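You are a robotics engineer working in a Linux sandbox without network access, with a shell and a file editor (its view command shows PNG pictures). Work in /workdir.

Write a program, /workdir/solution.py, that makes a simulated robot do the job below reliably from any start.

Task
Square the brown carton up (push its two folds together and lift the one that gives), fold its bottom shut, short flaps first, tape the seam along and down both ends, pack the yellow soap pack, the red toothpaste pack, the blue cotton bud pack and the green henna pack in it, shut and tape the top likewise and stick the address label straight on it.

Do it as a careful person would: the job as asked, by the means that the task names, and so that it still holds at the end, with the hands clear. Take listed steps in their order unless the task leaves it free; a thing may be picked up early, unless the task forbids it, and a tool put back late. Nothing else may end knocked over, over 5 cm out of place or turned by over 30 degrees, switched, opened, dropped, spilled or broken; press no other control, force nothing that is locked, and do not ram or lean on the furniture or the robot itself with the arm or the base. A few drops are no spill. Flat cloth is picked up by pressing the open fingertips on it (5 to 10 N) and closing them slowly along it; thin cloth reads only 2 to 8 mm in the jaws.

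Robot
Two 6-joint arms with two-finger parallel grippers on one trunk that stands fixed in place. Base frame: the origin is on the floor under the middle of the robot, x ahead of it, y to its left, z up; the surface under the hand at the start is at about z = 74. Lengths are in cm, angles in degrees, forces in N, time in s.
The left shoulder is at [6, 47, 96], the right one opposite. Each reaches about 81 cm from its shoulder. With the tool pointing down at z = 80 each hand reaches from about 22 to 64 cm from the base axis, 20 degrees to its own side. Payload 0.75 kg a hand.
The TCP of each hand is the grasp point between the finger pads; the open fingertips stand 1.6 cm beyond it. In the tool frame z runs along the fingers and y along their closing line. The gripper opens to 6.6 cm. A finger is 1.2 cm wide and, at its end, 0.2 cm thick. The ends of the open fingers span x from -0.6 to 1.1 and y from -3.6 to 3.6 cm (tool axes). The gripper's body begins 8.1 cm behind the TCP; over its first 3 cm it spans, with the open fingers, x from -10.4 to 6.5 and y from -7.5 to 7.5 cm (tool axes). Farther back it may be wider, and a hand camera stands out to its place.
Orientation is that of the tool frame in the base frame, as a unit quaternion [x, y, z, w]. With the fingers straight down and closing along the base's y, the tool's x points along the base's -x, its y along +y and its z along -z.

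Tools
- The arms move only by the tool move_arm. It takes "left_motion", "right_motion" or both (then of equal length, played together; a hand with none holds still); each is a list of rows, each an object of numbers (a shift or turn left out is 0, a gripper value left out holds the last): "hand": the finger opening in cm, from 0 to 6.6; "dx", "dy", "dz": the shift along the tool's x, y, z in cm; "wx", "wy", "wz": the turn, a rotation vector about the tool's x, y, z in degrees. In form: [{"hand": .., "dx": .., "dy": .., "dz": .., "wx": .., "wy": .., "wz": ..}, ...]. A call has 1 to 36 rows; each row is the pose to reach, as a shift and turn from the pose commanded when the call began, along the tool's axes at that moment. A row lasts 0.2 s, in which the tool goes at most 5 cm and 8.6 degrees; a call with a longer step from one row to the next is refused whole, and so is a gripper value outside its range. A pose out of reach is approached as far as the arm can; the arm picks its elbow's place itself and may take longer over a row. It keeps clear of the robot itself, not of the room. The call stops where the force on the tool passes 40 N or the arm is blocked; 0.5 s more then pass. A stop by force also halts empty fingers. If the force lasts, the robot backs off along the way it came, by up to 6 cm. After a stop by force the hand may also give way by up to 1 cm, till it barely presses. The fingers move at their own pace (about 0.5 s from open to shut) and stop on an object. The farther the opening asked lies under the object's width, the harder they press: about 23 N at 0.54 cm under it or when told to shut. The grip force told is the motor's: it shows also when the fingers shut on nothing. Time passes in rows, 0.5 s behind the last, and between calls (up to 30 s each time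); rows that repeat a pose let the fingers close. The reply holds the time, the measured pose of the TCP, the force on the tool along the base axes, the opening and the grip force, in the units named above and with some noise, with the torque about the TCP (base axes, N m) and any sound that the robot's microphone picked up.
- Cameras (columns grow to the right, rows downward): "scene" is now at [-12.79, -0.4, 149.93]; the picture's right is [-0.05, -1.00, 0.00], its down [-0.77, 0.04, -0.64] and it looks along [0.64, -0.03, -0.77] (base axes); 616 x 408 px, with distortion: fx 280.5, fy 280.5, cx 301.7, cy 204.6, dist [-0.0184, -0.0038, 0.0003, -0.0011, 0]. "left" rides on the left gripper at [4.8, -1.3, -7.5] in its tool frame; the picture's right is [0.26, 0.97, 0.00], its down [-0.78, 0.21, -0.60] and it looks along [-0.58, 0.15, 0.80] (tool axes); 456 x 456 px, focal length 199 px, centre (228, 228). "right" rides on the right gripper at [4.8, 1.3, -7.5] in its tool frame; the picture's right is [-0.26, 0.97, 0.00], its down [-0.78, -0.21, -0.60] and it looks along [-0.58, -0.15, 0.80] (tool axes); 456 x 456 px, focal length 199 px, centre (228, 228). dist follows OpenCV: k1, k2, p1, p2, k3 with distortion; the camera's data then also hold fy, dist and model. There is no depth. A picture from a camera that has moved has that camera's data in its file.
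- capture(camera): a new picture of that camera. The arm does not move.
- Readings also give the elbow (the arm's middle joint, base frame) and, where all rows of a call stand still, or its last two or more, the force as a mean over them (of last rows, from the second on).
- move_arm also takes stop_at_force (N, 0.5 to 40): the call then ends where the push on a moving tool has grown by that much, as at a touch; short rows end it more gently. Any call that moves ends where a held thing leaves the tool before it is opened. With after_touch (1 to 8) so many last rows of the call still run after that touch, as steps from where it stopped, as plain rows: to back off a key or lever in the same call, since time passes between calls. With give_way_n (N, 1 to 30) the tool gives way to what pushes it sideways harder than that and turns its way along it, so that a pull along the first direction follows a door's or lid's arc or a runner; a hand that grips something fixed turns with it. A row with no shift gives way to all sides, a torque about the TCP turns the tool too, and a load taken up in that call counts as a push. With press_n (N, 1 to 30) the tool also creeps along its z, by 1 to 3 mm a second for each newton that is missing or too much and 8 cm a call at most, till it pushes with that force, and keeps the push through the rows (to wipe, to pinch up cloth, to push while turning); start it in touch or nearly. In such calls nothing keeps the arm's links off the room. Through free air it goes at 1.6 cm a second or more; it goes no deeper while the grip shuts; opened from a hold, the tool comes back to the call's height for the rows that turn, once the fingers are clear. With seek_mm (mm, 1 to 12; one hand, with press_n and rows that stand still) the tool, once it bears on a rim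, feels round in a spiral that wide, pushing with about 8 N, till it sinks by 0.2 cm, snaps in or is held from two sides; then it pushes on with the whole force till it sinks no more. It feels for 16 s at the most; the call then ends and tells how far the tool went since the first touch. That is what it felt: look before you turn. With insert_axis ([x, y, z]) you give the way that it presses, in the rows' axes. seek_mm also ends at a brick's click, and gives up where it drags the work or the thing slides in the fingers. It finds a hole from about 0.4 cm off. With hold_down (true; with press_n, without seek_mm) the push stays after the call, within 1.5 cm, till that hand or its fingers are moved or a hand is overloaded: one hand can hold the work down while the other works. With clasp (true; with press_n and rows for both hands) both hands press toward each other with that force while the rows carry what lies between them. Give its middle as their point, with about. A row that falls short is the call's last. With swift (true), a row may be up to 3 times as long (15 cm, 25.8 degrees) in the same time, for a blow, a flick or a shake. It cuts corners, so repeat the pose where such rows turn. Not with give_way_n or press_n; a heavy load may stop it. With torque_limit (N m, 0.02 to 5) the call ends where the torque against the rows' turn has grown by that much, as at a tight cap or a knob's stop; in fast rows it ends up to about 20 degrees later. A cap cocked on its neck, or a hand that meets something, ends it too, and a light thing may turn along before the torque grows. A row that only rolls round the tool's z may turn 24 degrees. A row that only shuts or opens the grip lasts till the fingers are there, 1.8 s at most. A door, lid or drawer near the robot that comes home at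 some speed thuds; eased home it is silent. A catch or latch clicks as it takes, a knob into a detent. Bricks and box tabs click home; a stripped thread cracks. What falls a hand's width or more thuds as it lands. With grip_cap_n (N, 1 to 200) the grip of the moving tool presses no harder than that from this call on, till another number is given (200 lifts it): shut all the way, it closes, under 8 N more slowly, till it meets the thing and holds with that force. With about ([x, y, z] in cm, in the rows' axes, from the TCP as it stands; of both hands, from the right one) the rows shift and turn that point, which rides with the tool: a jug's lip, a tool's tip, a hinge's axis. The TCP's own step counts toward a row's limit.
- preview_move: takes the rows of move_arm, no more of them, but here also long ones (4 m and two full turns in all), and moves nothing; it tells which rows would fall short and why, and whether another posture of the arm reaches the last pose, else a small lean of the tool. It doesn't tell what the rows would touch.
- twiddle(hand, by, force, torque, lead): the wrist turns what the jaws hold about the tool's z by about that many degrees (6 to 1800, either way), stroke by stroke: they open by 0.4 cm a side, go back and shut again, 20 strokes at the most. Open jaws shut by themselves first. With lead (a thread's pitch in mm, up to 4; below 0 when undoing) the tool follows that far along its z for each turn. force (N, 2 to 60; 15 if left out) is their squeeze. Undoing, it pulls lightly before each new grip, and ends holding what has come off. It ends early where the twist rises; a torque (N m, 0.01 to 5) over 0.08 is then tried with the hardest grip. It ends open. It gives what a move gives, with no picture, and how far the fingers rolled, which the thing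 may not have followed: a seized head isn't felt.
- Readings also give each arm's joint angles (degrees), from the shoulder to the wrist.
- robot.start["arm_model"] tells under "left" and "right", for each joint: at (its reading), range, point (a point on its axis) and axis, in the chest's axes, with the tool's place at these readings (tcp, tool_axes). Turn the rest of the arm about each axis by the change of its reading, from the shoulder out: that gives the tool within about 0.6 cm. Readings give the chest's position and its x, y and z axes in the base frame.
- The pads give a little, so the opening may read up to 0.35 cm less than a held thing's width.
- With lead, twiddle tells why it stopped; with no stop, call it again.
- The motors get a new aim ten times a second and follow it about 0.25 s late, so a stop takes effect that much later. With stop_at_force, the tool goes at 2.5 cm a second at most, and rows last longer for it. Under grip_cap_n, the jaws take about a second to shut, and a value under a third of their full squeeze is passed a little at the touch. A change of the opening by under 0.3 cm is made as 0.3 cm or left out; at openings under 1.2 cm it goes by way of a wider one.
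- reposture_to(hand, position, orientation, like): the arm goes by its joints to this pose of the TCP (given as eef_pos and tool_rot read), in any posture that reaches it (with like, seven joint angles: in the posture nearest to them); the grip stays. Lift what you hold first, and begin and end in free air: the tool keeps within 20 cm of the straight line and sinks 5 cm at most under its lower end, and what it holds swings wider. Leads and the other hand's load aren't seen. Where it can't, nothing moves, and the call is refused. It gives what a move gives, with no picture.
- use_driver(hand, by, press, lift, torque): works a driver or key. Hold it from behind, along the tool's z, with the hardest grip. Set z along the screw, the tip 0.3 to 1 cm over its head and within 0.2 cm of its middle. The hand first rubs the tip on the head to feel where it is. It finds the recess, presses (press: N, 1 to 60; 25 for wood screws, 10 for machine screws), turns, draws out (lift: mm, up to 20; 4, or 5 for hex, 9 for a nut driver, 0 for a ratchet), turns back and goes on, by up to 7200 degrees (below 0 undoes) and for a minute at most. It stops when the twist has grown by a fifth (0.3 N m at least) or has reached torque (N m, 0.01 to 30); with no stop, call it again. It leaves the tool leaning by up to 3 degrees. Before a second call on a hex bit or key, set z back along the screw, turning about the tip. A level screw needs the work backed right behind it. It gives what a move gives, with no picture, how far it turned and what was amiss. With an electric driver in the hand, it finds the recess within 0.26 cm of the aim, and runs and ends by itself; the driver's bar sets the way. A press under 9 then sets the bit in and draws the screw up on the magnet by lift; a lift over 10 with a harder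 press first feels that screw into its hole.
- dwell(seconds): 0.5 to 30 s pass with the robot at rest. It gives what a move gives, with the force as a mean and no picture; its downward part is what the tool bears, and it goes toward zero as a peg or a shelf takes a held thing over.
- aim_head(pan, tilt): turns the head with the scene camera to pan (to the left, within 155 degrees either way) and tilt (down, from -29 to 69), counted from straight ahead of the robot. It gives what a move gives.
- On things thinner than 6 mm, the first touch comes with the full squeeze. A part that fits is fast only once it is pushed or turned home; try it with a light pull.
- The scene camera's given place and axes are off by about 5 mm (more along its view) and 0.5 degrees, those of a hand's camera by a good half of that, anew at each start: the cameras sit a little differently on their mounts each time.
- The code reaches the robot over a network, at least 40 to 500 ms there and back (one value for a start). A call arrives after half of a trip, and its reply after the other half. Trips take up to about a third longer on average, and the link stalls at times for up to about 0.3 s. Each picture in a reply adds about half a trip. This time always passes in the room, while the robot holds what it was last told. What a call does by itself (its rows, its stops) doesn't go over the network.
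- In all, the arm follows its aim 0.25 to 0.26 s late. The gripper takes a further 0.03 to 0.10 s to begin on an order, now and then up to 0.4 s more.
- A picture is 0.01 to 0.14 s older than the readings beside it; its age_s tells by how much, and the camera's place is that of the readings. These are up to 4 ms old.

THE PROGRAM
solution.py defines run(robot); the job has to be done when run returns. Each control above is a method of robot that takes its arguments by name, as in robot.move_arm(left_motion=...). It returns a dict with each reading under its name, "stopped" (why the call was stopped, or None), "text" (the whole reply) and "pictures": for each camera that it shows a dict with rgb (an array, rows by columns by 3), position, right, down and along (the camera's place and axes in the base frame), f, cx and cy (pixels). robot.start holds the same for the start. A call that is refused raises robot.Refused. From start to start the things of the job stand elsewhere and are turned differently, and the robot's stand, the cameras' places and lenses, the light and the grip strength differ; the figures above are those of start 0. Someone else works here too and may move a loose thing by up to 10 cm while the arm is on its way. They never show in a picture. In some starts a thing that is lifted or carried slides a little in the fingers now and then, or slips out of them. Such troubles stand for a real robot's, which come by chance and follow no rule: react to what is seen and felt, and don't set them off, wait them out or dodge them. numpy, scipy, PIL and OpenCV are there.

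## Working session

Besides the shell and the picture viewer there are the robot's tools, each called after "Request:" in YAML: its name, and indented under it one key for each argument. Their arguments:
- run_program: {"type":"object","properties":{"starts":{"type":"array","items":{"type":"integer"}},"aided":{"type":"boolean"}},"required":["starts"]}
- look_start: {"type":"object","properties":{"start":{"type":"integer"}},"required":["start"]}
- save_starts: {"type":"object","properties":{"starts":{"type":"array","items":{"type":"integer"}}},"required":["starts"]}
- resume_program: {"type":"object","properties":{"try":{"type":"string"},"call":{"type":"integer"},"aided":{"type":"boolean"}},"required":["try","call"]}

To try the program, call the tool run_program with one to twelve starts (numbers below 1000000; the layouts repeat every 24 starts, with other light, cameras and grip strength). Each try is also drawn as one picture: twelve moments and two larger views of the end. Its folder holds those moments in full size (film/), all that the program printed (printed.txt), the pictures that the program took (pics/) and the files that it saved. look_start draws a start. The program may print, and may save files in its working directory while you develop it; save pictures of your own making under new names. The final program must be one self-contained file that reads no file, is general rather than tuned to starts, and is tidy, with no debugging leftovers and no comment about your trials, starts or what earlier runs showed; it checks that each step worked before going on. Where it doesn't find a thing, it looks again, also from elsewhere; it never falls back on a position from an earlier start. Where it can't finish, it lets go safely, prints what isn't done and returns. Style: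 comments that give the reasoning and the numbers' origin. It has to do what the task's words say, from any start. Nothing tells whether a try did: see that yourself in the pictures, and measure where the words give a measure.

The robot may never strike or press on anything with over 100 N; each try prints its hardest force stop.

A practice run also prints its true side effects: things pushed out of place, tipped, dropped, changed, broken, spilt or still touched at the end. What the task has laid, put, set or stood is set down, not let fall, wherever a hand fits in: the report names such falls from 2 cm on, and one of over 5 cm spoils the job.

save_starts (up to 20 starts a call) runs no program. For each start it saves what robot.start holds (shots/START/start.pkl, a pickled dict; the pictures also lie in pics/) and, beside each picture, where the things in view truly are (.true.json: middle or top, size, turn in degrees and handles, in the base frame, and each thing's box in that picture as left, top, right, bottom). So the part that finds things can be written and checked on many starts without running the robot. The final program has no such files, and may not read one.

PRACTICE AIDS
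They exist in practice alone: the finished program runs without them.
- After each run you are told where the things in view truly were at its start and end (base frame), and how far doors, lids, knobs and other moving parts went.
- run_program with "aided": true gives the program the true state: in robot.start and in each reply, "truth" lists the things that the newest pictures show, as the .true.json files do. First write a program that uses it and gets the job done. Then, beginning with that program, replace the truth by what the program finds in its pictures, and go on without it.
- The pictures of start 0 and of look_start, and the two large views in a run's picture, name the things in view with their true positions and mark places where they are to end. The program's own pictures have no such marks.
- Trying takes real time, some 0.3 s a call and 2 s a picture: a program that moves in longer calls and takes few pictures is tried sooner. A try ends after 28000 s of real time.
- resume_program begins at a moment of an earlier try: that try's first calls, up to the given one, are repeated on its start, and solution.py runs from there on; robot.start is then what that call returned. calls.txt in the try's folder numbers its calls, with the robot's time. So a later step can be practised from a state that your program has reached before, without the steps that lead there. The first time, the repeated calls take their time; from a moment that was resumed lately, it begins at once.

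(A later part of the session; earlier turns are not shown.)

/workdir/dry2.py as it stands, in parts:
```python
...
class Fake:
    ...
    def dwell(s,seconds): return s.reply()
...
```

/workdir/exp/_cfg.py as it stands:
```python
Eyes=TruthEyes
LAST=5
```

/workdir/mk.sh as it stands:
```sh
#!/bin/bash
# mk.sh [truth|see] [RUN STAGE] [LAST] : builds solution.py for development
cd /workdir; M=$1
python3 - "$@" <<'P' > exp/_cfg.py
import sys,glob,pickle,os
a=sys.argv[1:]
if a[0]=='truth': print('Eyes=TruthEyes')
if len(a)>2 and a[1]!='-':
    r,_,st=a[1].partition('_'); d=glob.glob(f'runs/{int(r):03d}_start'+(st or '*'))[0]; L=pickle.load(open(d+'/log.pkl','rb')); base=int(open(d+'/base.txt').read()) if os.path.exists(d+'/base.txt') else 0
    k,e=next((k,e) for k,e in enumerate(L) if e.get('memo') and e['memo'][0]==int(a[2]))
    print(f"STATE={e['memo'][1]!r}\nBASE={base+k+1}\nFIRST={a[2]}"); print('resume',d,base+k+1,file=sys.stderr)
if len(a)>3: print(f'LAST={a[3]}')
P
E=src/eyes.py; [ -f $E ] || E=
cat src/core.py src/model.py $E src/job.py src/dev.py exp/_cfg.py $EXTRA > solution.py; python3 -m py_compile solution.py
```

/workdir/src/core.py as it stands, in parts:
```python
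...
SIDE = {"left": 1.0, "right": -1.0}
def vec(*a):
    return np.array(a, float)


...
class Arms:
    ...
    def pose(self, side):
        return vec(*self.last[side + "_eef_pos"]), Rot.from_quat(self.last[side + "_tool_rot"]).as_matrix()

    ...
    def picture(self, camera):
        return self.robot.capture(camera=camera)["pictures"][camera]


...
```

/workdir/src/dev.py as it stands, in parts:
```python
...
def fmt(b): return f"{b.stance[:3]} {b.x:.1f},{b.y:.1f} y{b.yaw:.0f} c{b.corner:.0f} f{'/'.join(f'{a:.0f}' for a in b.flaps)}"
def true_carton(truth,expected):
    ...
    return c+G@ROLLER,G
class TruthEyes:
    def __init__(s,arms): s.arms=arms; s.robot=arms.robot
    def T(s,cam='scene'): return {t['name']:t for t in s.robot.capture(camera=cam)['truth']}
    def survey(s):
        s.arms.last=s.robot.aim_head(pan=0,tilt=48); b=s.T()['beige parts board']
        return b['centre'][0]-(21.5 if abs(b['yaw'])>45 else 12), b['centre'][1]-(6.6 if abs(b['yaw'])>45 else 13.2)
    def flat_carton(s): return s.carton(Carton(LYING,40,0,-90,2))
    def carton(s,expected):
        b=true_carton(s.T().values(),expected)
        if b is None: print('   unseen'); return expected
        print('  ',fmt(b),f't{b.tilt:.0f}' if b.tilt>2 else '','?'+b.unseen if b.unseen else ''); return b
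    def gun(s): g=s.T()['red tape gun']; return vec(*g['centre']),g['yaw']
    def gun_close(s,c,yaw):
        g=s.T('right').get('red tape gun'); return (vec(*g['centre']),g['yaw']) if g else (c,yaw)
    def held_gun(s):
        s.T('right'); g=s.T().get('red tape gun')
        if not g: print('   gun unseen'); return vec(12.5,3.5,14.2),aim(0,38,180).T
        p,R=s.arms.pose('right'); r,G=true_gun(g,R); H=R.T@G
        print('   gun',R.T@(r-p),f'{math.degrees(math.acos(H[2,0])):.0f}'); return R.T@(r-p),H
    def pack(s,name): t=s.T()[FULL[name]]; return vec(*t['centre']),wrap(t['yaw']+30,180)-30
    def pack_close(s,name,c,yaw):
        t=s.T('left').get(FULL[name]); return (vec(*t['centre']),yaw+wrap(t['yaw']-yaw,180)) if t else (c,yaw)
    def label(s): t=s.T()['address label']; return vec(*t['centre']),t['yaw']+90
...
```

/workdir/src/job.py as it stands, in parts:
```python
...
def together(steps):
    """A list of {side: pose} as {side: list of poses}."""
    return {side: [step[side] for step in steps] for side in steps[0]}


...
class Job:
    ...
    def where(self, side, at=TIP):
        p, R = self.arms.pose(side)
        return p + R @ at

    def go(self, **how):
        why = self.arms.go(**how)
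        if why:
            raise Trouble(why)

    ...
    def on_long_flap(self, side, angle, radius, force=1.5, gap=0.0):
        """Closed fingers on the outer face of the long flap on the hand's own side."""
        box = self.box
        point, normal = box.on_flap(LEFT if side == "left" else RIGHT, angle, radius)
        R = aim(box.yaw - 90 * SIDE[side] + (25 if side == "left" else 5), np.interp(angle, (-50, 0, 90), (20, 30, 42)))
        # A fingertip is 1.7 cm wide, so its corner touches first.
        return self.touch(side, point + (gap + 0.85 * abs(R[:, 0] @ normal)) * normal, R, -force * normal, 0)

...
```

Request:
run_program:
  starts: [2]
  aided: true

```text
start 2: the program ran to its end; ended at 209 s after 92 calls; force stops 0; side effects: none; picture: runs/053_start2/film.png
truly, at the start (base frame, cm): brown carton middle [42.7, 1.5, 74.2], turned -90.0 degrees; yellow soap pack middle [35.3, 21.8, 76.4], turned 0.0 degrees; brown carton inside top [38.5, 1.5, 81.8], turned -90.0 degrees; red toothpaste pack middle [37.6, 30.8, 76.4], turned 0.0 degrees; blue cotton bud pack middle [52.8, 30.8, 76.6], turned 0.0 degrees; green henna pack middle [50.3, 21.8, 76.5], turned 0.0 degrees; address label middle [47.3, -48.0, 82.3], turned -90.0 degrees; beige parts board middle [43.8, 25.8, 74.4], turned -90.0 degrees; brown carton back bottom flap middle [34.1, -13.5, 75.1], turned to 0.0 degrees (shut 90.0, open 0.0); brown carton back wall middle [42.7, -13.5, 75.1], turned to 178.0 degrees (shut 90.0, open 0.0); brown carton front bottom flap middle [34.1, 1.5, 74.2], turned to 0.0 degrees (shut 90.0, open 0.0); brown carton left bottom flap middle [34.5, 5.0, 74.8], turned to 0.0 degrees (shut 90.0, open 0.0); brown carton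 left wall middle [42.7, 5.0, 74.8], turned to 2.0 degrees (shut 90.0, open 0.0); brown carton back top flap middle [51.4, -13.5, 75.1], turned to 0.0 degrees (shut 90.0, open 0.0); brown carton front top flap middle [51.4, 1.5, 74.2], turned to 0.0 degrees (shut 90.0, open 0.0); brown carton left top flap middle [51.0, 5.0, 74.8], turned to 0.0 degrees (shut 90.0, open 0.0)
truly, at the end (base frame, cm): brown carton middle [34.2, -18.2, 86.3], turned -37.0 degrees; yellow soap pack middle [35.3, 21.8, 76.4], turned 0.0 degrees; red toothpaste pack middle [37.6, 30.8, 76.4], turned 0.0 degrees; blue cotton bud pack middle [52.8, 30.8, 76.6], turned 0.0 degrees; green henna pack middle [50.3, 21.8, 76.5], turned 0.0 degrees; address label middle [47.3, -48.0, 82.3], turned -90.0 degrees; label feeder middle [49.9, -48.0, 78.5], turned -90.0 degrees; red tape gun middle [43.7, -34.2, 77.7], turned 0.0 degrees; black parts board middle [43.8, -41.0, 74.4], turned -90.0 degrees; brown carton front bottom flap middle [36.1, -15.7, 93.4], turned to 54.1 degrees (shut 90.0, open 0.0); brown carton right bottom flap middle [45.0, -16.5, 89.9], turned to 104.2 degrees (shut 90.0, open 0.0); brown carton right wall middle [48.0, -18.8, 86.4], turned to 88.4 degrees (shut 90.0, open 0.0); beige parts board middle [43.8, 25.8, 74.4], turned -90.0 degrees; yellow t-shirt middle [66.9, 46.2, 77.4], its own corners (two of the hem, then the upper outer ends) [[62.9, 44.0, 74.5], [66.6, 43.8, 74.6], [73.2, 38.3, 74.5], [66.7, 52.3, 77.8]], the middle of its top edge [71.5, 48.5, 74.6], 19% lying open; brown carton right top flap middle [48.0, -18.8, 78.1], turned to 0.2 degrees (shut 90.0, open 0.0); white wash tub middle [66.8, 45.0, 78.0], turned -90.0 degrees
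truly, parts that move: brown carton back bottom flap turns from 90 (shut) to 0 (open) degrees: 0 at the start, -1.5 to 1.6 on the way, 0.2 at the end; brown carton back wall turns from 90 (shut) to 0 (open) degrees: 178 at the start, 45 to 178 on the way, 91.6 at the end; brown carton front bottom flap turns from 90 (shut) to 0 (open) degrees: 0 at the start, -1.5 to 91.7 on the way, 54.1 at the end; brown carton left bottom flap turns from 90 (shut) to 0 (open) degrees: 0 at the start, 0 to 172 on the way, 104.3 at the end; brown carton left wall turns from 90 (shut) to 0 (open) degrees: 2 at the start, 2 to 135 on the way, 88.4 at the end; brown carton back top flap turns from 90 (shut) to 0 (open) degrees: 0 at the start, -1.8 to 2.8 on the way, 1.2 at the end; brown carton front top flap turns from 90 (shut) to 0 (open) degrees: 0 at the start, 0 to 18.6 on the way, 10.2 at the end; brown carton left top flap turns from 90 (shut) to 0 (open) degrees: 0 at the start, 0 to 0 on the way, -0 at the end
#0 finding the carton @0 t=0
   lyi 42.7,1.5 y-90 c2 f0/0/0/0  
#1 squaring the carton up @5 t=7
   lyi 35.6,1.0 y-89 c2 f0/0/0/0  
   lyi 36.0,2.2 y-90 c26 f0/0/0/0  
   lyi 36.0,-9.0 y-92 c91 f0/0/0/0  ?c
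#2 standing it bottom up @46 t=96
   bot 37.9,-5.2 y-87 c82 f0/-0/0/0  ?23
#3 folding the bottom's s @60 t=130
   bot 39.2,-11.1 y-33 c90 f106/113/0/-1  ?c02
#4 shutting and taping th @71 t=158
   bot 38.2,-13.5 y-36 c89 f116/109/0/92  
taping: a long flap is not held down
   bot 38.9,-12.1 y-37 c90 f116/104/0/54  ?c02
FAILED taping did not work
```

```bash
cd /workdir && python3 lg.py 53 13 46 a | cut -c1-170;  python3 lg.py 53 72 88 alr | cut -c1-190
```

```text
13 lift_fol:186  l[35.3 13.3 74.3]e[-0.1  0.1  0.2]o0.0 r[ 35.8 -26.   74.1]e[-0.2  0.2 -0. ]o0.0 C[35.6, 1.0, 74.2]y-89t0 
14 lift_fol:188  l[36.  12.9 74.3]e[0.5 0.6 0.4]o0.0 C[35.6, 1.0, 74.2]y-89t0 
15 lift_fol:192  l[35.7 12.6 74.4]e[ 2.5  2.9 -0.2]o0.0 r[ 36.  -24.5  74.3]e[ 1.1 -2.4 -0.5]o0.0 C[35.7, 1.6, 74.2]y-89t0 
16 lift_fol:199  l[35.6 12.7 74.4]e[ 2.3  2.6 -0.3]o0.0 r[ 36.  -24.5  75.1]e[ 1.1 -3.1 -1. ]o0.0 C[35.6, 1.6, 74.3]y-89t1 lw4
17 lift_fol:199  l[35.8 12.9 74.3]e[ 2.   2.4 -0.2]o0.0 r[ 35.9 -24.1  76.3]e[ 0.8 -2.4 -0.8]o0.0 C[35.7, 1.8, 74.2]y-89t0 lw10
18 lift_fol:199  l[35.7 13.  74.3]e[ 1.3  1.7 -0. ]o0.0 r[ 35.9 -23.7  77.8]e[ 0.4 -1.4 -0.7]o0.0 C[35.7, 1.9, 74.3]y-89t1 lw14
19 lift_fol:199  l[35.7 13.1 74.3]e[0.9 1.1 0.2]o0.0 r[ 36.1 -23.3  80.1]e[ 0.4 -1.3 -0.5]o0.0 C[35.7, 2.0, 75.0]y-89t4 lw14
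20 lift_fol:199  l[36.2 13.5 74.3]e[1.2 1.3 0.2]o0.0 r[ 36.4 -21.5  82.8]e[ 0.7 -1.3 -0.4]o0.0 C[36.2, 2.3, 74.6]y-89t2 lw32
21 lift_fol:199  l[36.2 13.5 74.3]e[1.1 1.1 0.3]o0.0 r[ 37.1 -18.4  85.5]e[ 1.5 -1.9  0.1]o0.0 C[36.4, 2.2, 74.2]y-88t0 lw52
22 lift_fol:199  l[36.2 13.5 74.3]e[1.1 1.1 0.3]o0.0 r[ 36.1 -13.7  86.8]e[ 0.5 -0.5 -0. ]o0.0 C[36.1, 2.1, 74.3]y-89t0 lw74
23 jaws:84  r[ 36.  -13.6  86.9]e[ 0.5 -0.4 -0. ]o0.0 C[36.1, 2.1, 74.3]y-89t0 lw74
24 lift_fol:202  r[ 35.6 -22.2  86.6]e[-0.  -0.1 -0.3]o0.0 C[36.0, 2.2, 74.2]y-90t0 lw26
25 lift_fol:203  l[36.1 17.5 87.9]e[-0.   0.1 -0.4]o0.0 r[ 35.7 -25.4  94.7]e[ 0.1 -0.2 -0.2]o0.0 C[36.0, 2.2, 74.2]y-90t0 lw26
26 lift_fol:205  l[ 40.1  45.9 102.3]e[-0.4 -0.  -0.2]o0.0 r[ 40.6 -46.2 102. ]e[ 0.1 -0.2 -0.5]o0.0 C[36.0, 2.2, 74.2]y-90t0 
27 carton:673 scene C[36.0, 2.2, 74.2]y-90t0 
28 overbend:226  l[36.1 15.6 86.1]e[ 0.1 -0.2 -0.3]o0.0 r[ 35.6 -26.6  88.1]e[-0.2  0.3  0.3]o6.0 C[36.0, 2.2, 74.2]y-90t0 lw26
29 overbend:227  l[36.2 13.9 75.1]e[0.1 0.1 0. ]o0.0 r[ 35.9 -20.9  79.3]e[0.  0.1 0.1]o6.0 C[36.0, 2.3, 74.2]y-90t0 lw25
30 overbend:246  l[36.1 13.4 75.2]e[0.4 0.1 0. ]o0.0 r[ 35.8 -18.3  81.6]e[-0.1 -0.3 -0.2]o4.0 C[36.0, 2.5, 74.2]y-90t0 lw32
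31 overbend:246  l[36.2 11.5 75.3]e[0.5 0.4 0.1]o0.0 r[ 35.6 -18.2  84.2]e[-0.2 -0.1 -0.2]o4.0 C[36.0, 0.6, 74.4]y-91t1 lw43
32 overbend:246  l[36.9  8.6 75.3]e[1.3 0.8 0.2]o0.0 r[ 36.1 -19.1  86.7]e[ 0.4 -0.6 -0.1]o4.1 C[36.6, -2.4, 74.9]y-91t4 lw51
33 overbend:246  l[37.5  5.9 75.3]e[1.9 1.4 0.1]o0.0 r[ 36.1 -19.8  88. ]e[ 0.7 -0.7  0.1]o4.3 C[36.9, -5.2, 74.9]y-92t4 lw62
34 overbend:246  STOP 3 (right hand): the held thing left the tool; l[36.9  3.2 75. ]e[0. 0. 0.]o0.0 r[ 35.6 -18.5  88.3]e[0. 0. 0.]o4.1 C[36.3, -8.3, 74.2]y-92t0 lw87
35 overbend:246  l[36.6  3.2 74.9]e[ 1.   0.8 -0.3]o0.0 r[ 35.7 -18.4  88.3]e[ 0.3 -0.1  0.2]o4.1 C[36.2, -8.4, 74.2]y-92t0 lw88
36 overbend:246  l[36.4  3.2 74.9]e[ 0.8  0.8 -0.3]o0.0 r[ 35.8 -17.3  88.2]e[ 0.4 -0.1  0.4]o4.2 C[36.2, -8.4, 74.2]y-91t0 lw93
37 overbend:235  l[35.1 14.4 91. ]e[-0.4  0.1 -0.2]o0.0 C[36.2, -8.4, 74.2]y-91t0 lw94
38 overbend:246  r[ 35.9 -15.2  87.9]e[0.3 0.3 0.6]o4.2 C[36.2, -8.4, 74.2]y-91t0 lw102
39 overbend:246  r[ 36.  -12.1  86.7]e[0.2 0.3 0.6]o4.2 C[36.2, -8.4, 74.2]y-91t0 lw117
40 overbend:246  r[36.4 -8.6 84.3]e[ 0.8 -0.1  0.8]o4.0 C[36.4, -8.2, 74.2]y-91t0 lw135
41 overbend:246  r[ 35.8 -12.9  86.9]e[ 0.2 -0.2 -0.3]o4.0 C[36.0, -8.9, 74.2]y-92t0 lw116
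42 overbend:246  r[ 35.7 -18.2  88.3]e[ 0.1 -0.1 -0.3]o4.0 C[36.0, -8.9, 74.2]y-92t0 lw92
43 overbend:247  r[ 35.6 -26.4  94.3]e[ 0.  -0.3 -0.3]o4.0 C[36.0, -8.9, 74.2]y-92t0 lw90
44 overbend:248  l[ 40.   46.  102.3]e[-0.4  0.  -0.2]o0.0 r[ 40.6 -46.4 102.5]e[ 0.2 -0.4  0. ]o4.0 C[36.0, -8.9, 74.2]y-92t0 
45 carton:673 scene C[36.0, -8.9, 74.2]y-92t0 
46 run:730 dwell C[36.0, -8.9, 74.2]y-92t0 
72 beside_l:344  l[ 46.7   1.4 102. ]e[-0.8 -0.4 -0.5]o0.0 r[ 40.3 -46.3 102.4]e[-0.1 -0.3 -0.1]o6.0 C[35.0, -17.6, 86.4]y-32t90 lbf113 lw87 rbf113
73 beside_l:345  l[44.3 -3.5 92.6]e[-0.  -0.3  0. ]o0.0 r[ 40.3 -46.3 102.3]e[-0.2 -0.3 -0.1]o6.0 C[35.0, -17.6, 86.4]y-32t90 lbf113 lw87 rbf113
74 shut:367  l[43.9 -4.3 92.7]e[ 0.3 -0.1  0.1]o0.0 r[ 40.3 -46.3 102.3]e[-0.2 -0.3 -0.1]o6.0 C[34.8, -17.9, 86.4]y-32t90 lbf111 lw87 rbf111
75 beside_l:344  l[44.  -4.3 92.8]e[ 0.3 -0.1  0.1]o0.0 r[ 30.4 -23.9 106.4]e[-0.4  0.3  0.3]o0.0 C[34.8, -17.9, 86.4]y-32t90 lbf111 lw87 rbf111
76 beside_l:345  l[44.  -4.4 92.8]e[ 0.3 -0.2  0.2]o0.0 r[ 33.9 -19.   95.9]e[-0.1  0.2 -0.2]o0.0 C[34.8, -17.9, 86.4]y-32t90 lbf111 lw87 rbf111
77 fold_lon:351  l[44.6 -4.  92.7]e[0.9 0.2 0.1]o0.0 r[ 37.6 -13.7  91.6]e[0.6 0.5 1.2]o0.0 C[35.3, -17.4, 86.3]y-34t90 fbf91 ftf8 lbf104 lw89 rbf104
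78 shut:375  l[44.4 -3.3 95.3]e[ 0.2  0.1 -0.8]o0.0 r[ 37.6 -13.7  91.6]e[0.6 0.5 1.2]o0.0 C[35.3, -17.4, 86.3]y-34t90 fbf91 ftf8 lbf104 lw89 rbf104
79 fold_lon:351  l[42.8 -6.4 88.9]e[ 2.2  1.5 -0.1]o0.0 r[ 37.4 -13.7  91.4]e[0.4 0.5 1. ]o0.0 C[33.7, -19.7, 86.0]y-36t88 fbf91 ftf19 lbf106 lw89 rbf104
80 jaws:84  l[42.7 -6.4 88.8]e[ 2.2  1.5 -0.3]o0.0 r[ 37.4 -13.7  91.3]e[0.4 0.5 1. ]o0.0 C[33.7, -19.7, 86.0]y-36t88 fbf91 ftf19 lbf107 lw89 rbf104
81 shut:378  l[42.8 -6.6 94.6]e[ 0.9  0.3 -1.1]o0.0 r[ 37.4 -13.7  91.3]e[0.4 0.4 0.9]o0.0 C[33.7, -19.7, 86.0]y-36t88 fbf91 ftf18 lbf111 lw89 rbf104
82 shut:379  l[ 45.2  -2.5 100.7]e[ 0.6  0.1 -1. ]o0.0 r[ 37.3 -13.7  91.3]e[0.4 0.4 0.9]o0.0 C[33.7, -19.7, 86.0]y-36t89 fbf91 ftf18 lbf111 lw89 rbf104
83 shut:380  l[ 33.7  -6.2 102.5]e[ 0.  -0.4 -0.5]o6.6 r[ 37.3 -13.7  91.4]e[0.4 0.5 1. ]o0.0 C[33.8, -19.5, 86.1]y-36t89 fbf92 ftf16 lbf112 lw89 rbf105
84 shut:381  l[32.8 -6.7 91.5]e[ 0.3 -0.2  1.6]o5.5 r[ 37.3 -13.7  91.3]e[0.4 0.5 0.9]o0.0 C[33.7, -19.7, 86.0]y-36t89 fbf92 ftf17 lbf113 lw89 rbf106
85 shut:383  l[32.8 -6.7 91.5]e[ 0.2 -0.2  1.6]o5.5 r[ 33.6 -19.6  99.1]e[ 0.1  0.  -0.2]o0.0 C[33.7, -19.7, 86.0]y-36t89 fbf92 ftf18 lbf116 lw89 rbf109
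86 shut:384  l[32.8 -6.7 91.5]e[ 0.2 -0.2  1.6]o5.5 r[ 40.5 -46.3 102.3]e[ 0.  -0.3 -0.2]o0.0 C[33.7, -19.7, 86.0]y-36t89 fbf92 ftf18 lbf116 lw89 rbf109
87 carton:673 scene C[33.7, -19.7, 86.0]y-36t89 fbf92 ftf18 lbf116 lw89 rbf109
88 withdraw:112  l[32.9 -6.8 92.2]e[ 0.1 -0.1  0.6]o5.5 r[ 40.5 -46.3 102.3]e[ 0.  -0.3 -0.1]o0.0 C[34.3, -18.8, 86.3]y-36t90 fbf87 ftf10 lbf104 lw89 rbf104
```

```bash
cd /workdir && python3 - <<'P'
s=open('src/dev.py').read()
s=s.replace("class TruthEyes:","""def ang(r): return ' '.join(f"{''.join(w[0] for w in t['name'].split()[2:])}{t['now']:.0f}" for t in sorted(r.get('truth',[]),key=lambda t:t['name']) if 'now' in t and (abs(t['now'])>1) and t['name'].split()[2:] not in (['back','wall'],['right','wall']))
def rel(job,side):
    b=true_carton(job.arms.last['truth'],job.box); d=job.where(side)-b.centre
    return vec(d@b.u,d@b.n,d[2]-4.8),job.arms.pose(side)[0]-job.arms.cmd[side][0]
class TruthEyes:""")
open('src/dev.py','w').write(s)
P
cat > exp/x1.py <<'P'
_f=Job.fold_long_flap
def f(s,side):
    if side=='right': return _f(s,side)
    for a in (0,10,20,30,40):
        s.go(step=1,left=s.on_long_flap('left',a,6)); s.arms.picture('left'); s.arms.picture('scene'); s.arms.last=s.robot.dwell(seconds=0.5); print(a,*rel(s,'left'),ang(s.arms.last))
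    raise SystemError
Job.fold_long_flap=f
P
EXTRA=exp/x1.py ./mk.sh truth 53 4 4
```

```text
resume runs/053_start2 71
```

Request:
resume_program:
  try: "runs/053_start2"
  call: 71
  aided: true

```text
start 2: the program ran to its end; ended at 191 s after 27 calls; force stops 0; side effects: parcel back bottom is still touched; parcel front bottom is still touched; picture: runs/054_start2/film.png
truly, at the start (base frame, cm): brown carton middle [42.7, 1.5, 74.2], turned -90.0 degrees; yellow soap pack middle [35.3, 21.8, 76.4], turned 0.0 degrees; brown carton inside top [38.5, 1.5, 81.8], turned -90.0 degrees; red toothpaste pack middle [37.6, 30.8, 76.4], turned 0.0 degrees; blue cotton bud pack middle [52.8, 30.8, 76.6], turned 0.0 degrees; green henna pack middle [50.3, 21.8, 76.5], turned 0.0 degrees; address label middle [47.3, -48.0, 82.3], turned -90.0 degrees; beige parts board middle [43.8, 25.8, 74.4], turned -90.0 degrees; brown carton back bottom flap middle [34.1, -13.5, 75.1], turned to 0.0 degrees (shut 90.0, open 0.0); brown carton back wall middle [42.7, -13.5, 75.1], turned to 178.0 degrees (shut 90.0, open 0.0); brown carton front bottom flap middle [34.1, 1.5, 74.2], turned to 0.0 degrees (shut 90.0, open 0.0); brown carton left bottom flap middle [34.5, 5.0, 74.8], turned to 0.0 degrees (shut 90.0, open 0.0); brown carton left wall middle [42.7, 5.0, 74.8], turned to 2.0 degrees (shut 90.0, open 0.0); brown carton back top flap middle [51.4, -13.5, 75.1], turned to 0.0 degrees (shut 90.0, open 0.0); brown carton front top flap middle [51.4, 1.5, 74.2], turned to 0.0 degrees (shut 90.0, open 0.0); brown carton left top flap middle [51.0, 5.0, 74.8], turned to 0.0 degrees (shut 90.0, open 0.0)
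truly, at the end (base frame, cm): brown carton middle [34.3, -18.9, 86.0], turned -34.0 degrees; yellow soap pack middle [35.3, 21.8, 76.4], turned 0.0 degrees; brown carton inside top [38.5, -12.7, 90.5], turned -34.0 degrees; red toothpaste pack middle [37.6, 30.8, 76.4], turned 0.0 degrees; blue cotton bud pack middle [52.8, 30.8, 76.6], turned 0.0 degrees; green henna pack middle [50.3, 21.8, 76.5], turned 0.0 degrees; address label middle [47.3, -48.0, 82.3], turned -90.0 degrees; brown carton back bottom flap middle [42.6, -7.3, 95.2], turned to 11.0 degrees (shut 90.0, open 0.0); brown carton front bottom flap middle [36.3, -15.9, 90.9], turned to 90.8 degrees (shut 90.0, open 0.0); brown carton left bottom flap middle [32.4, -8.7, 89.8], turned to 104.3 degrees (shut 90.0, open 0.0); brown carton right bottom flap middle [45.0, -16.9, 89.8], turned to 104.2 degrees (shut 90.0, open 0.0); brown carton back wall middle [43.3, -6.4, 86.6], turned to 91.8 degrees (shut 90.0, open 0.0); brown carton left wall middle [29.5, -6.4, 86.3], turned to 88.2 degrees (shut 90.0, open 0.0); brown carton back top flap middle [43.5, -6.1, 78.0], turned to 0.2 degrees (shut 90.0, open 0.0); brown carton left top flap middle [29.7, -6.1, 78.1], turned to -0.1 degrees (shut 90.0, open 0.0); brown carton right top flap middle [48.3, -18.6, 78.1], turned to 0.1 degrees (shut 90.0, open 0.0)
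truly, parts that move: brown carton back bottom flap turns from 90 (shut) to 0 (open) degrees: 0 at the start, -1.5 to 11 on the way, 11 at the end; brown carton back wall turns from 90 (shut) to 0 (open) degrees: 178 at the start, 45 to 178 on the way, 91.8 at the end; brown carton front bottom flap turns from 90 (shut) to 0 (open) degrees: 0 at the start, -1.5 to 90.9 on the way, 90.8 at the end; brown carton left bottom flap turns from 90 (shut) to 0 (open) degrees: 0 at the start, 0 to 172 on the way, 104.3 at the end; brown carton left wall turns from 90 (shut) to 0 (open) degrees: 2 at the start, 2 to 135 on the way, 88.2 at the end; brown carton back top flap turns from 90 (shut) to 0 (open) degrees: 0 at the start, -0.6 to 2.8 on the way, 0.2 at the end; brown carton front top flap turns from 90 (shut) to 0 (open) degrees: 0 at the start, -0.4 to 17.9 on the way, 17.9 at the end; brown carton left top flap turns from 90 (shut) to 0 (open) degrees: 0 at the start, -0.1 to 0 on the way, -0.1 at the end
#4 shutting and taping th @71 t=158
0 [-0.5  8.4  5. ] [ 1.   0.7 -1. ] bbf2 fbf91 ftf11 lbf104 lw89 rbf104
10 [-0.4  8.1  5.6] [ 1.1  0.6 -0.4] bbf3 fbf91 ftf15 lbf104 lw89 rbf104
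20 [-0.3  7.6  5.7] [ 1.3  0.7 -0. ] bbf5 fbf91 ftf18 lbf104 lw89 rbf104
30 [0.  7.4 5.5] [1.9 1.1 0.3] bbf8 fbf91 ftf18 lbf104 lw88 rbf104
40 [0.4 7.2 5.2] [2.5 1.3 0.5] bbf11 fbf91 ftf18 lbf104 lw88 rbf104
  File "solution.py", line 718, in shut
    self.fold_long_flap("left")
    ~~~~~~~~~~~~~~~~~~~^^^^^^^^
  File "solution.py", line 1095, in f
    raise SystemError
 SystemError()
```

```bash
cd /workdir && cat > exp/x1.py <<'P'
def f(s,side):
    def both(a,r,k=1,gap=0):
        F=k*(6+1.2*min(a,0.28*a+19.4))/r
        return {x:s.on_long_flap(x,a,r,F,gap) for x in SIDE}
    def show(t): print(t,*rel(s,'left'),*rel(s,'right'),ang(s.arms.last),fmt(true_carton(s.arms.last['truth'],s.box))[:22])
    s.go(step=1,left=s.on_long_flap('left',0,6,0,1))
    s.arms.picture('left'); s.arms.picture('scene')
    for a in (0,15,30,50,70,90):
        s.go(step=1,**both(a,6 if a<60 else 5.7)); show(a)
    for T in (0,15,30,60,120):
        while T>0: s.robot.dwell(seconds=min(T,30)); T-=30
        s.go(step=1,**together([both(75,5.7,0.3),both(55,5.7,0,1.5)])); show(s.arms.last['t'])
        s.go(step=1,**together([both(75,5.7,0.7),both(90,5.7,1)]))
    raise SystemError
Job.fold_long_flap=f
P
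EXTRA=exp/x1.py ./mk.sh truth 53 4 4
```

```text
resume runs/053_start2 71
```

Request:
resume_program:
  try: "runs/053_start2"
  call: 71
  aided: true

```text
start 2: the program ran to its end; ended at 438 s after 32 calls; force stops 0; side effects: parcel back bottom is still touched; parcel front bottom is still touched; picture: runs/055_start2/film.png
truly, at the start (base frame, cm): brown carton middle [42.7, 1.5, 74.2], turned -90.0 degrees; yellow soap pack middle [35.3, 21.8, 76.4], turned 0.0 degrees; brown carton inside top [38.5, 1.5, 81.8], turned -90.0 degrees; red toothpaste pack middle [37.6, 30.8, 76.4], turned 0.0 degrees; blue cotton bud pack middle [52.8, 30.8, 76.6], turned 0.0 degrees; green henna pack middle [50.3, 21.8, 76.5], turned 0.0 degrees; address label middle [47.3, -48.0, 82.3], turned -90.0 degrees; beige parts board middle [43.8, 25.8, 74.4], turned -90.0 degrees; brown carton back bottom flap middle [34.1, -13.5, 75.1], turned to 0.0 degrees (shut 90.0, open 0.0); brown carton back wall middle [42.7, -13.5, 75.1], turned to 178.0 degrees (shut 90.0, open 0.0); brown carton front bottom flap middle [34.1, 1.5, 74.2], turned to 0.0 degrees (shut 90.0, open 0.0); brown carton left bottom flap middle [34.5, 5.0, 74.8], turned to 0.0 degrees (shut 90.0, open 0.0); brown carton left wall middle [42.7, 5.0, 74.8], turned to 2.0 degrees (shut 90.0, open 0.0); brown carton back top flap middle [51.4, -13.5, 75.1], turned to 0.0 degrees (shut 90.0, open 0.0); brown carton front top flap middle [51.4, 1.5, 74.2], turned to 0.0 degrees (shut 90.0, open 0.0); brown carton left top flap middle [51.0, 5.0, 74.8], turned to 0.0 degrees (shut 90.0, open 0.0)
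truly, at the end (base frame, cm): brown carton middle [34.7, -18.3, 86.4], turned -33.0 degrees; yellow soap pack middle [35.3, 21.8, 76.4], turned 0.0 degrees; brown carton inside top [38.9, -11.9, 90.6], turned -33.0 degrees; red toothpaste pack middle [37.6, 30.8, 76.4], turned 0.0 degrees; blue cotton bud pack middle [52.8, 30.8, 76.6], turned 0.0 degrees; green henna pack middle [50.3, 21.8, 76.5], turned 0.0 degrees; address label middle [47.3, -48.0, 82.3], turned -90.0 degrees; brown carton back bottom flap middle [41.6, -9.1, 91.2], turned to 90.7 degrees (shut 90.0, open 0.0); brown carton front bottom flap middle [36.8, -15.1, 91.2], turned to 90.7 degrees (shut 90.0, open 0.0); brown carton left bottom flap middle [32.8, -8.1, 89.9], turned to 104.2 degrees (shut 90.0, open 0.0); brown carton back wall middle [43.7, -5.9, 86.4], turned to 92.7 degrees (shut 90.0, open 0.0); brown carton left wall middle [29.8, -5.9, 86.4], turned to 87.3 degrees (shut 90.0, open 0.0); brown carton back top flap middle [43.6, -5.9, 77.8], turned to 0.9 degrees (shut 90.0, open 0.0); brown carton front top flap middle [34.7, -18.3, 77.8], turned to 0.4 degrees (shut 90.0, open 0.0); brown carton left top flap middle [29.8, -5.9, 78.1], turned to 0.0 degrees (shut 90.0, open 0.0); red tape gun middle [43.7, -34.2, 77.7], turned 0.0 degrees
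truly, parts that move: brown carton back bottom flap turns from 90 (shut) to 0 (open) degrees: 0 at the start, -1.4 to 90.9 on the way, 90.7 at the end; brown carton back wall turns from 90 (shut) to 0 (open) degrees: 178 at the start, 92.6 to 178 on the way, 92.7 at the end; brown carton front bottom flap turns from 90 (shut) to 0 (open) degrees: 0 at the start, -1.4 to 90.8 on the way, 90.7 at the end; brown carton left bottom flap turns from 90 (shut) to 0 (open) degrees: 0 at the start, 0 to 113.3 on the way, 104.2 at the end; brown carton left wall turns from 90 (shut) to 0 (open) degrees: 2 at the start, 2 to 87.4 on the way, 87.3 at the end; brown carton back top flap turns from 90 (shut) to 0 (open) degrees: 0 at the start, -1 to 1.5 on the way, 0.9 at the end; brown carton front top flap turns from 90 (shut) to 0 (open) degrees: 0 at the start, 0 to 2.2 on the way, 0.4 at the end; brown carton left top flap turns from 90 (shut) to 0 (open) degrees: 0 at the start, 0 to 0 on the way, 0 at the end
#4 shutting and taping th @71 t=158
0 [-0.   8.6  5.2] [ 0.5  0.2 -0.8] [-0.5 -7.6  5.7] [-0.1  0.  -0.3] fbf1 lbf110 lw87 rbf110 bot 39.0,-11.8 y-32 c8
15 [-0.1  7.4  5.5] [ 3.2  2.1 -0.3] [-0.5 -6.5  5.6] [ 0.2 -0.4 -0.4] bbf11 fbf14 lbf110 lw87 rbf110 bot 39.6,-11.5 y-32 c8
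30 [-0.1  6.1  4.8] [4.5 2.5 0.1] [-0.5 -4.4  4.7] [ 0.2 -0.5 -0.5] bbf29 fbf34 lbf110 lw87 rbf110 bot 39.3,-12.0 y-33 c8
50 [-0.1  4.7  3.7] [4.1 2.  0.7] [-0.5 -2.7  3.6] [ 0.3 -0.3 -0.1] bbf54 fbf56 ftf2 lbf110 lw87 rbf110 bot 39.2,-12.1 y-33 c8
70 [-0.1  3.8  1.8] [3.  1.1 1.2] [-0.5 -1.8  1.7] [ 0.4 -0.1  0.2] bbf84 fbf78 ftf2 lbf110 lw87 rbf110 bot 39.2,-12.1 y-33 c8
90 [-0.2  2.1  1.3] [ 0.3 -1.1  2.9] [-0.6 -1.1  0.5] [0.5 0.5 1. ] bbf91 fbf91 lbf110 lw87 rbf110 bot 39.3,-12.0 y-33 c8
184.2 [-0.3  4.7  4.2] [ 0.3 -0.1 -0.8] [-0.6 -3.4  4.7] [-0.   0.2 -0.3] bbf48 fbf46 lbf109 lw87 rbf109 bot 39.3,-11.9 y-33 c8
205.1 [-0.4  4.7  4.1] [ 0.3  0.  -0.9] [-0.7 -3.4  4.7] [-0.   0.2 -0.3] bbf54 fbf54 lbf108 lw87 rbf108 bot 39.4,-11.9 y-33 c8
240.9 [-0.3  4.7  4.1] [ 0.4 -0.  -0.9] [-0.7 -3.4  4.7] [-0.   0.2 -0.3] bbf54 btf2 fbf54 lbf106 lw87 rbf106 bot 39.4,-11.8 y-33 c8
307.4 [-0.4  4.8  4.1] [ 0.2 -0.1 -0.9] [-0.7 -3.3  4.7] [-0.1  0.2 -0.3] bbf54 btf1 fbf54 lbf104 lw87 rbf104 bot 39.3,-12.0 y-33 c8
435.3 [-0.4  4.9  4.2] [ 0.3  0.  -0.8] [-0.7 -3.3  4.7] [-0.1  0.2 -0.3] bbf54 btf1 fbf54 lbf104 lw87 rbf104 bot 39.3,-12.0 y-33 c8
  File "solution.py", line 711, in shut
    self.fold_long_flap("right")
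    ~~~~~~~~~~~~~~~~~~~^^^^^^^^^
  File "solution.py", line 1103, in f
    raise SystemError
 SystemError()
```

```bash
cd /workdir && ls && wc -l src/*.py && cat mk.sh
```

```text
__pycache__
an1.py
an2.py
an3.py
an4.py
an5.py
b.sh
dry.py
dry2.py
exp
fr.py
lay.py
lg.py
m.py
mk.sh
pics
rc.py
rs.py
runs
shots
solution.py
src
start0
t1.py
t2.py
t3.py
t4.py
t5.py
v
  270 src/core.py
   71 src/dbg.py
  121 src/dev.py
  621 src/job.py
   72 src/model.py
 1155 total
#!/bin/bash
# mk.sh [truth|see] [RUN STAGE] [LAST] : builds solution.py for development
cd /workdir; M=$1
python3 - "$@" <<'P' > exp/_cfg.py
import sys,glob,pickle,os
a=sys.argv[1:]
if a[0]=='truth': print('Eyes=TruthEyes')
if len(a)>2 and a[1]!='-':
    r,_,st=a[1].partition('_'); d=glob.glob(f'runs/{int(r):03d}_start'+(st or '*'))[0]; L=pickle.load(open(d+'/log.pkl','rb')); base=int(open(d+'/base.txt').read()) if os.path.exists(d+'/base.txt') else 0
    k,e=next((k,e) for k,e in enumerate(L) if e.get('memo') and e['memo'][0]==int(a[2]))
    print(f"STATE={e['memo'][1]!r}\nBASE={base+k+1}\nFIRST={a[2]}"); print('resume',d,base+k+1,file=sys.stderr)
if len(a)>3: print(f'LAST={a[3]}')
P
E=src/eyes.py; [ -f $E ] || E=
cat src/core.py src/model.py $E src/job.py src/dev.py exp/_cfg.py $EXTRA > solution.py; python3 -m py_compile solution.py
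```

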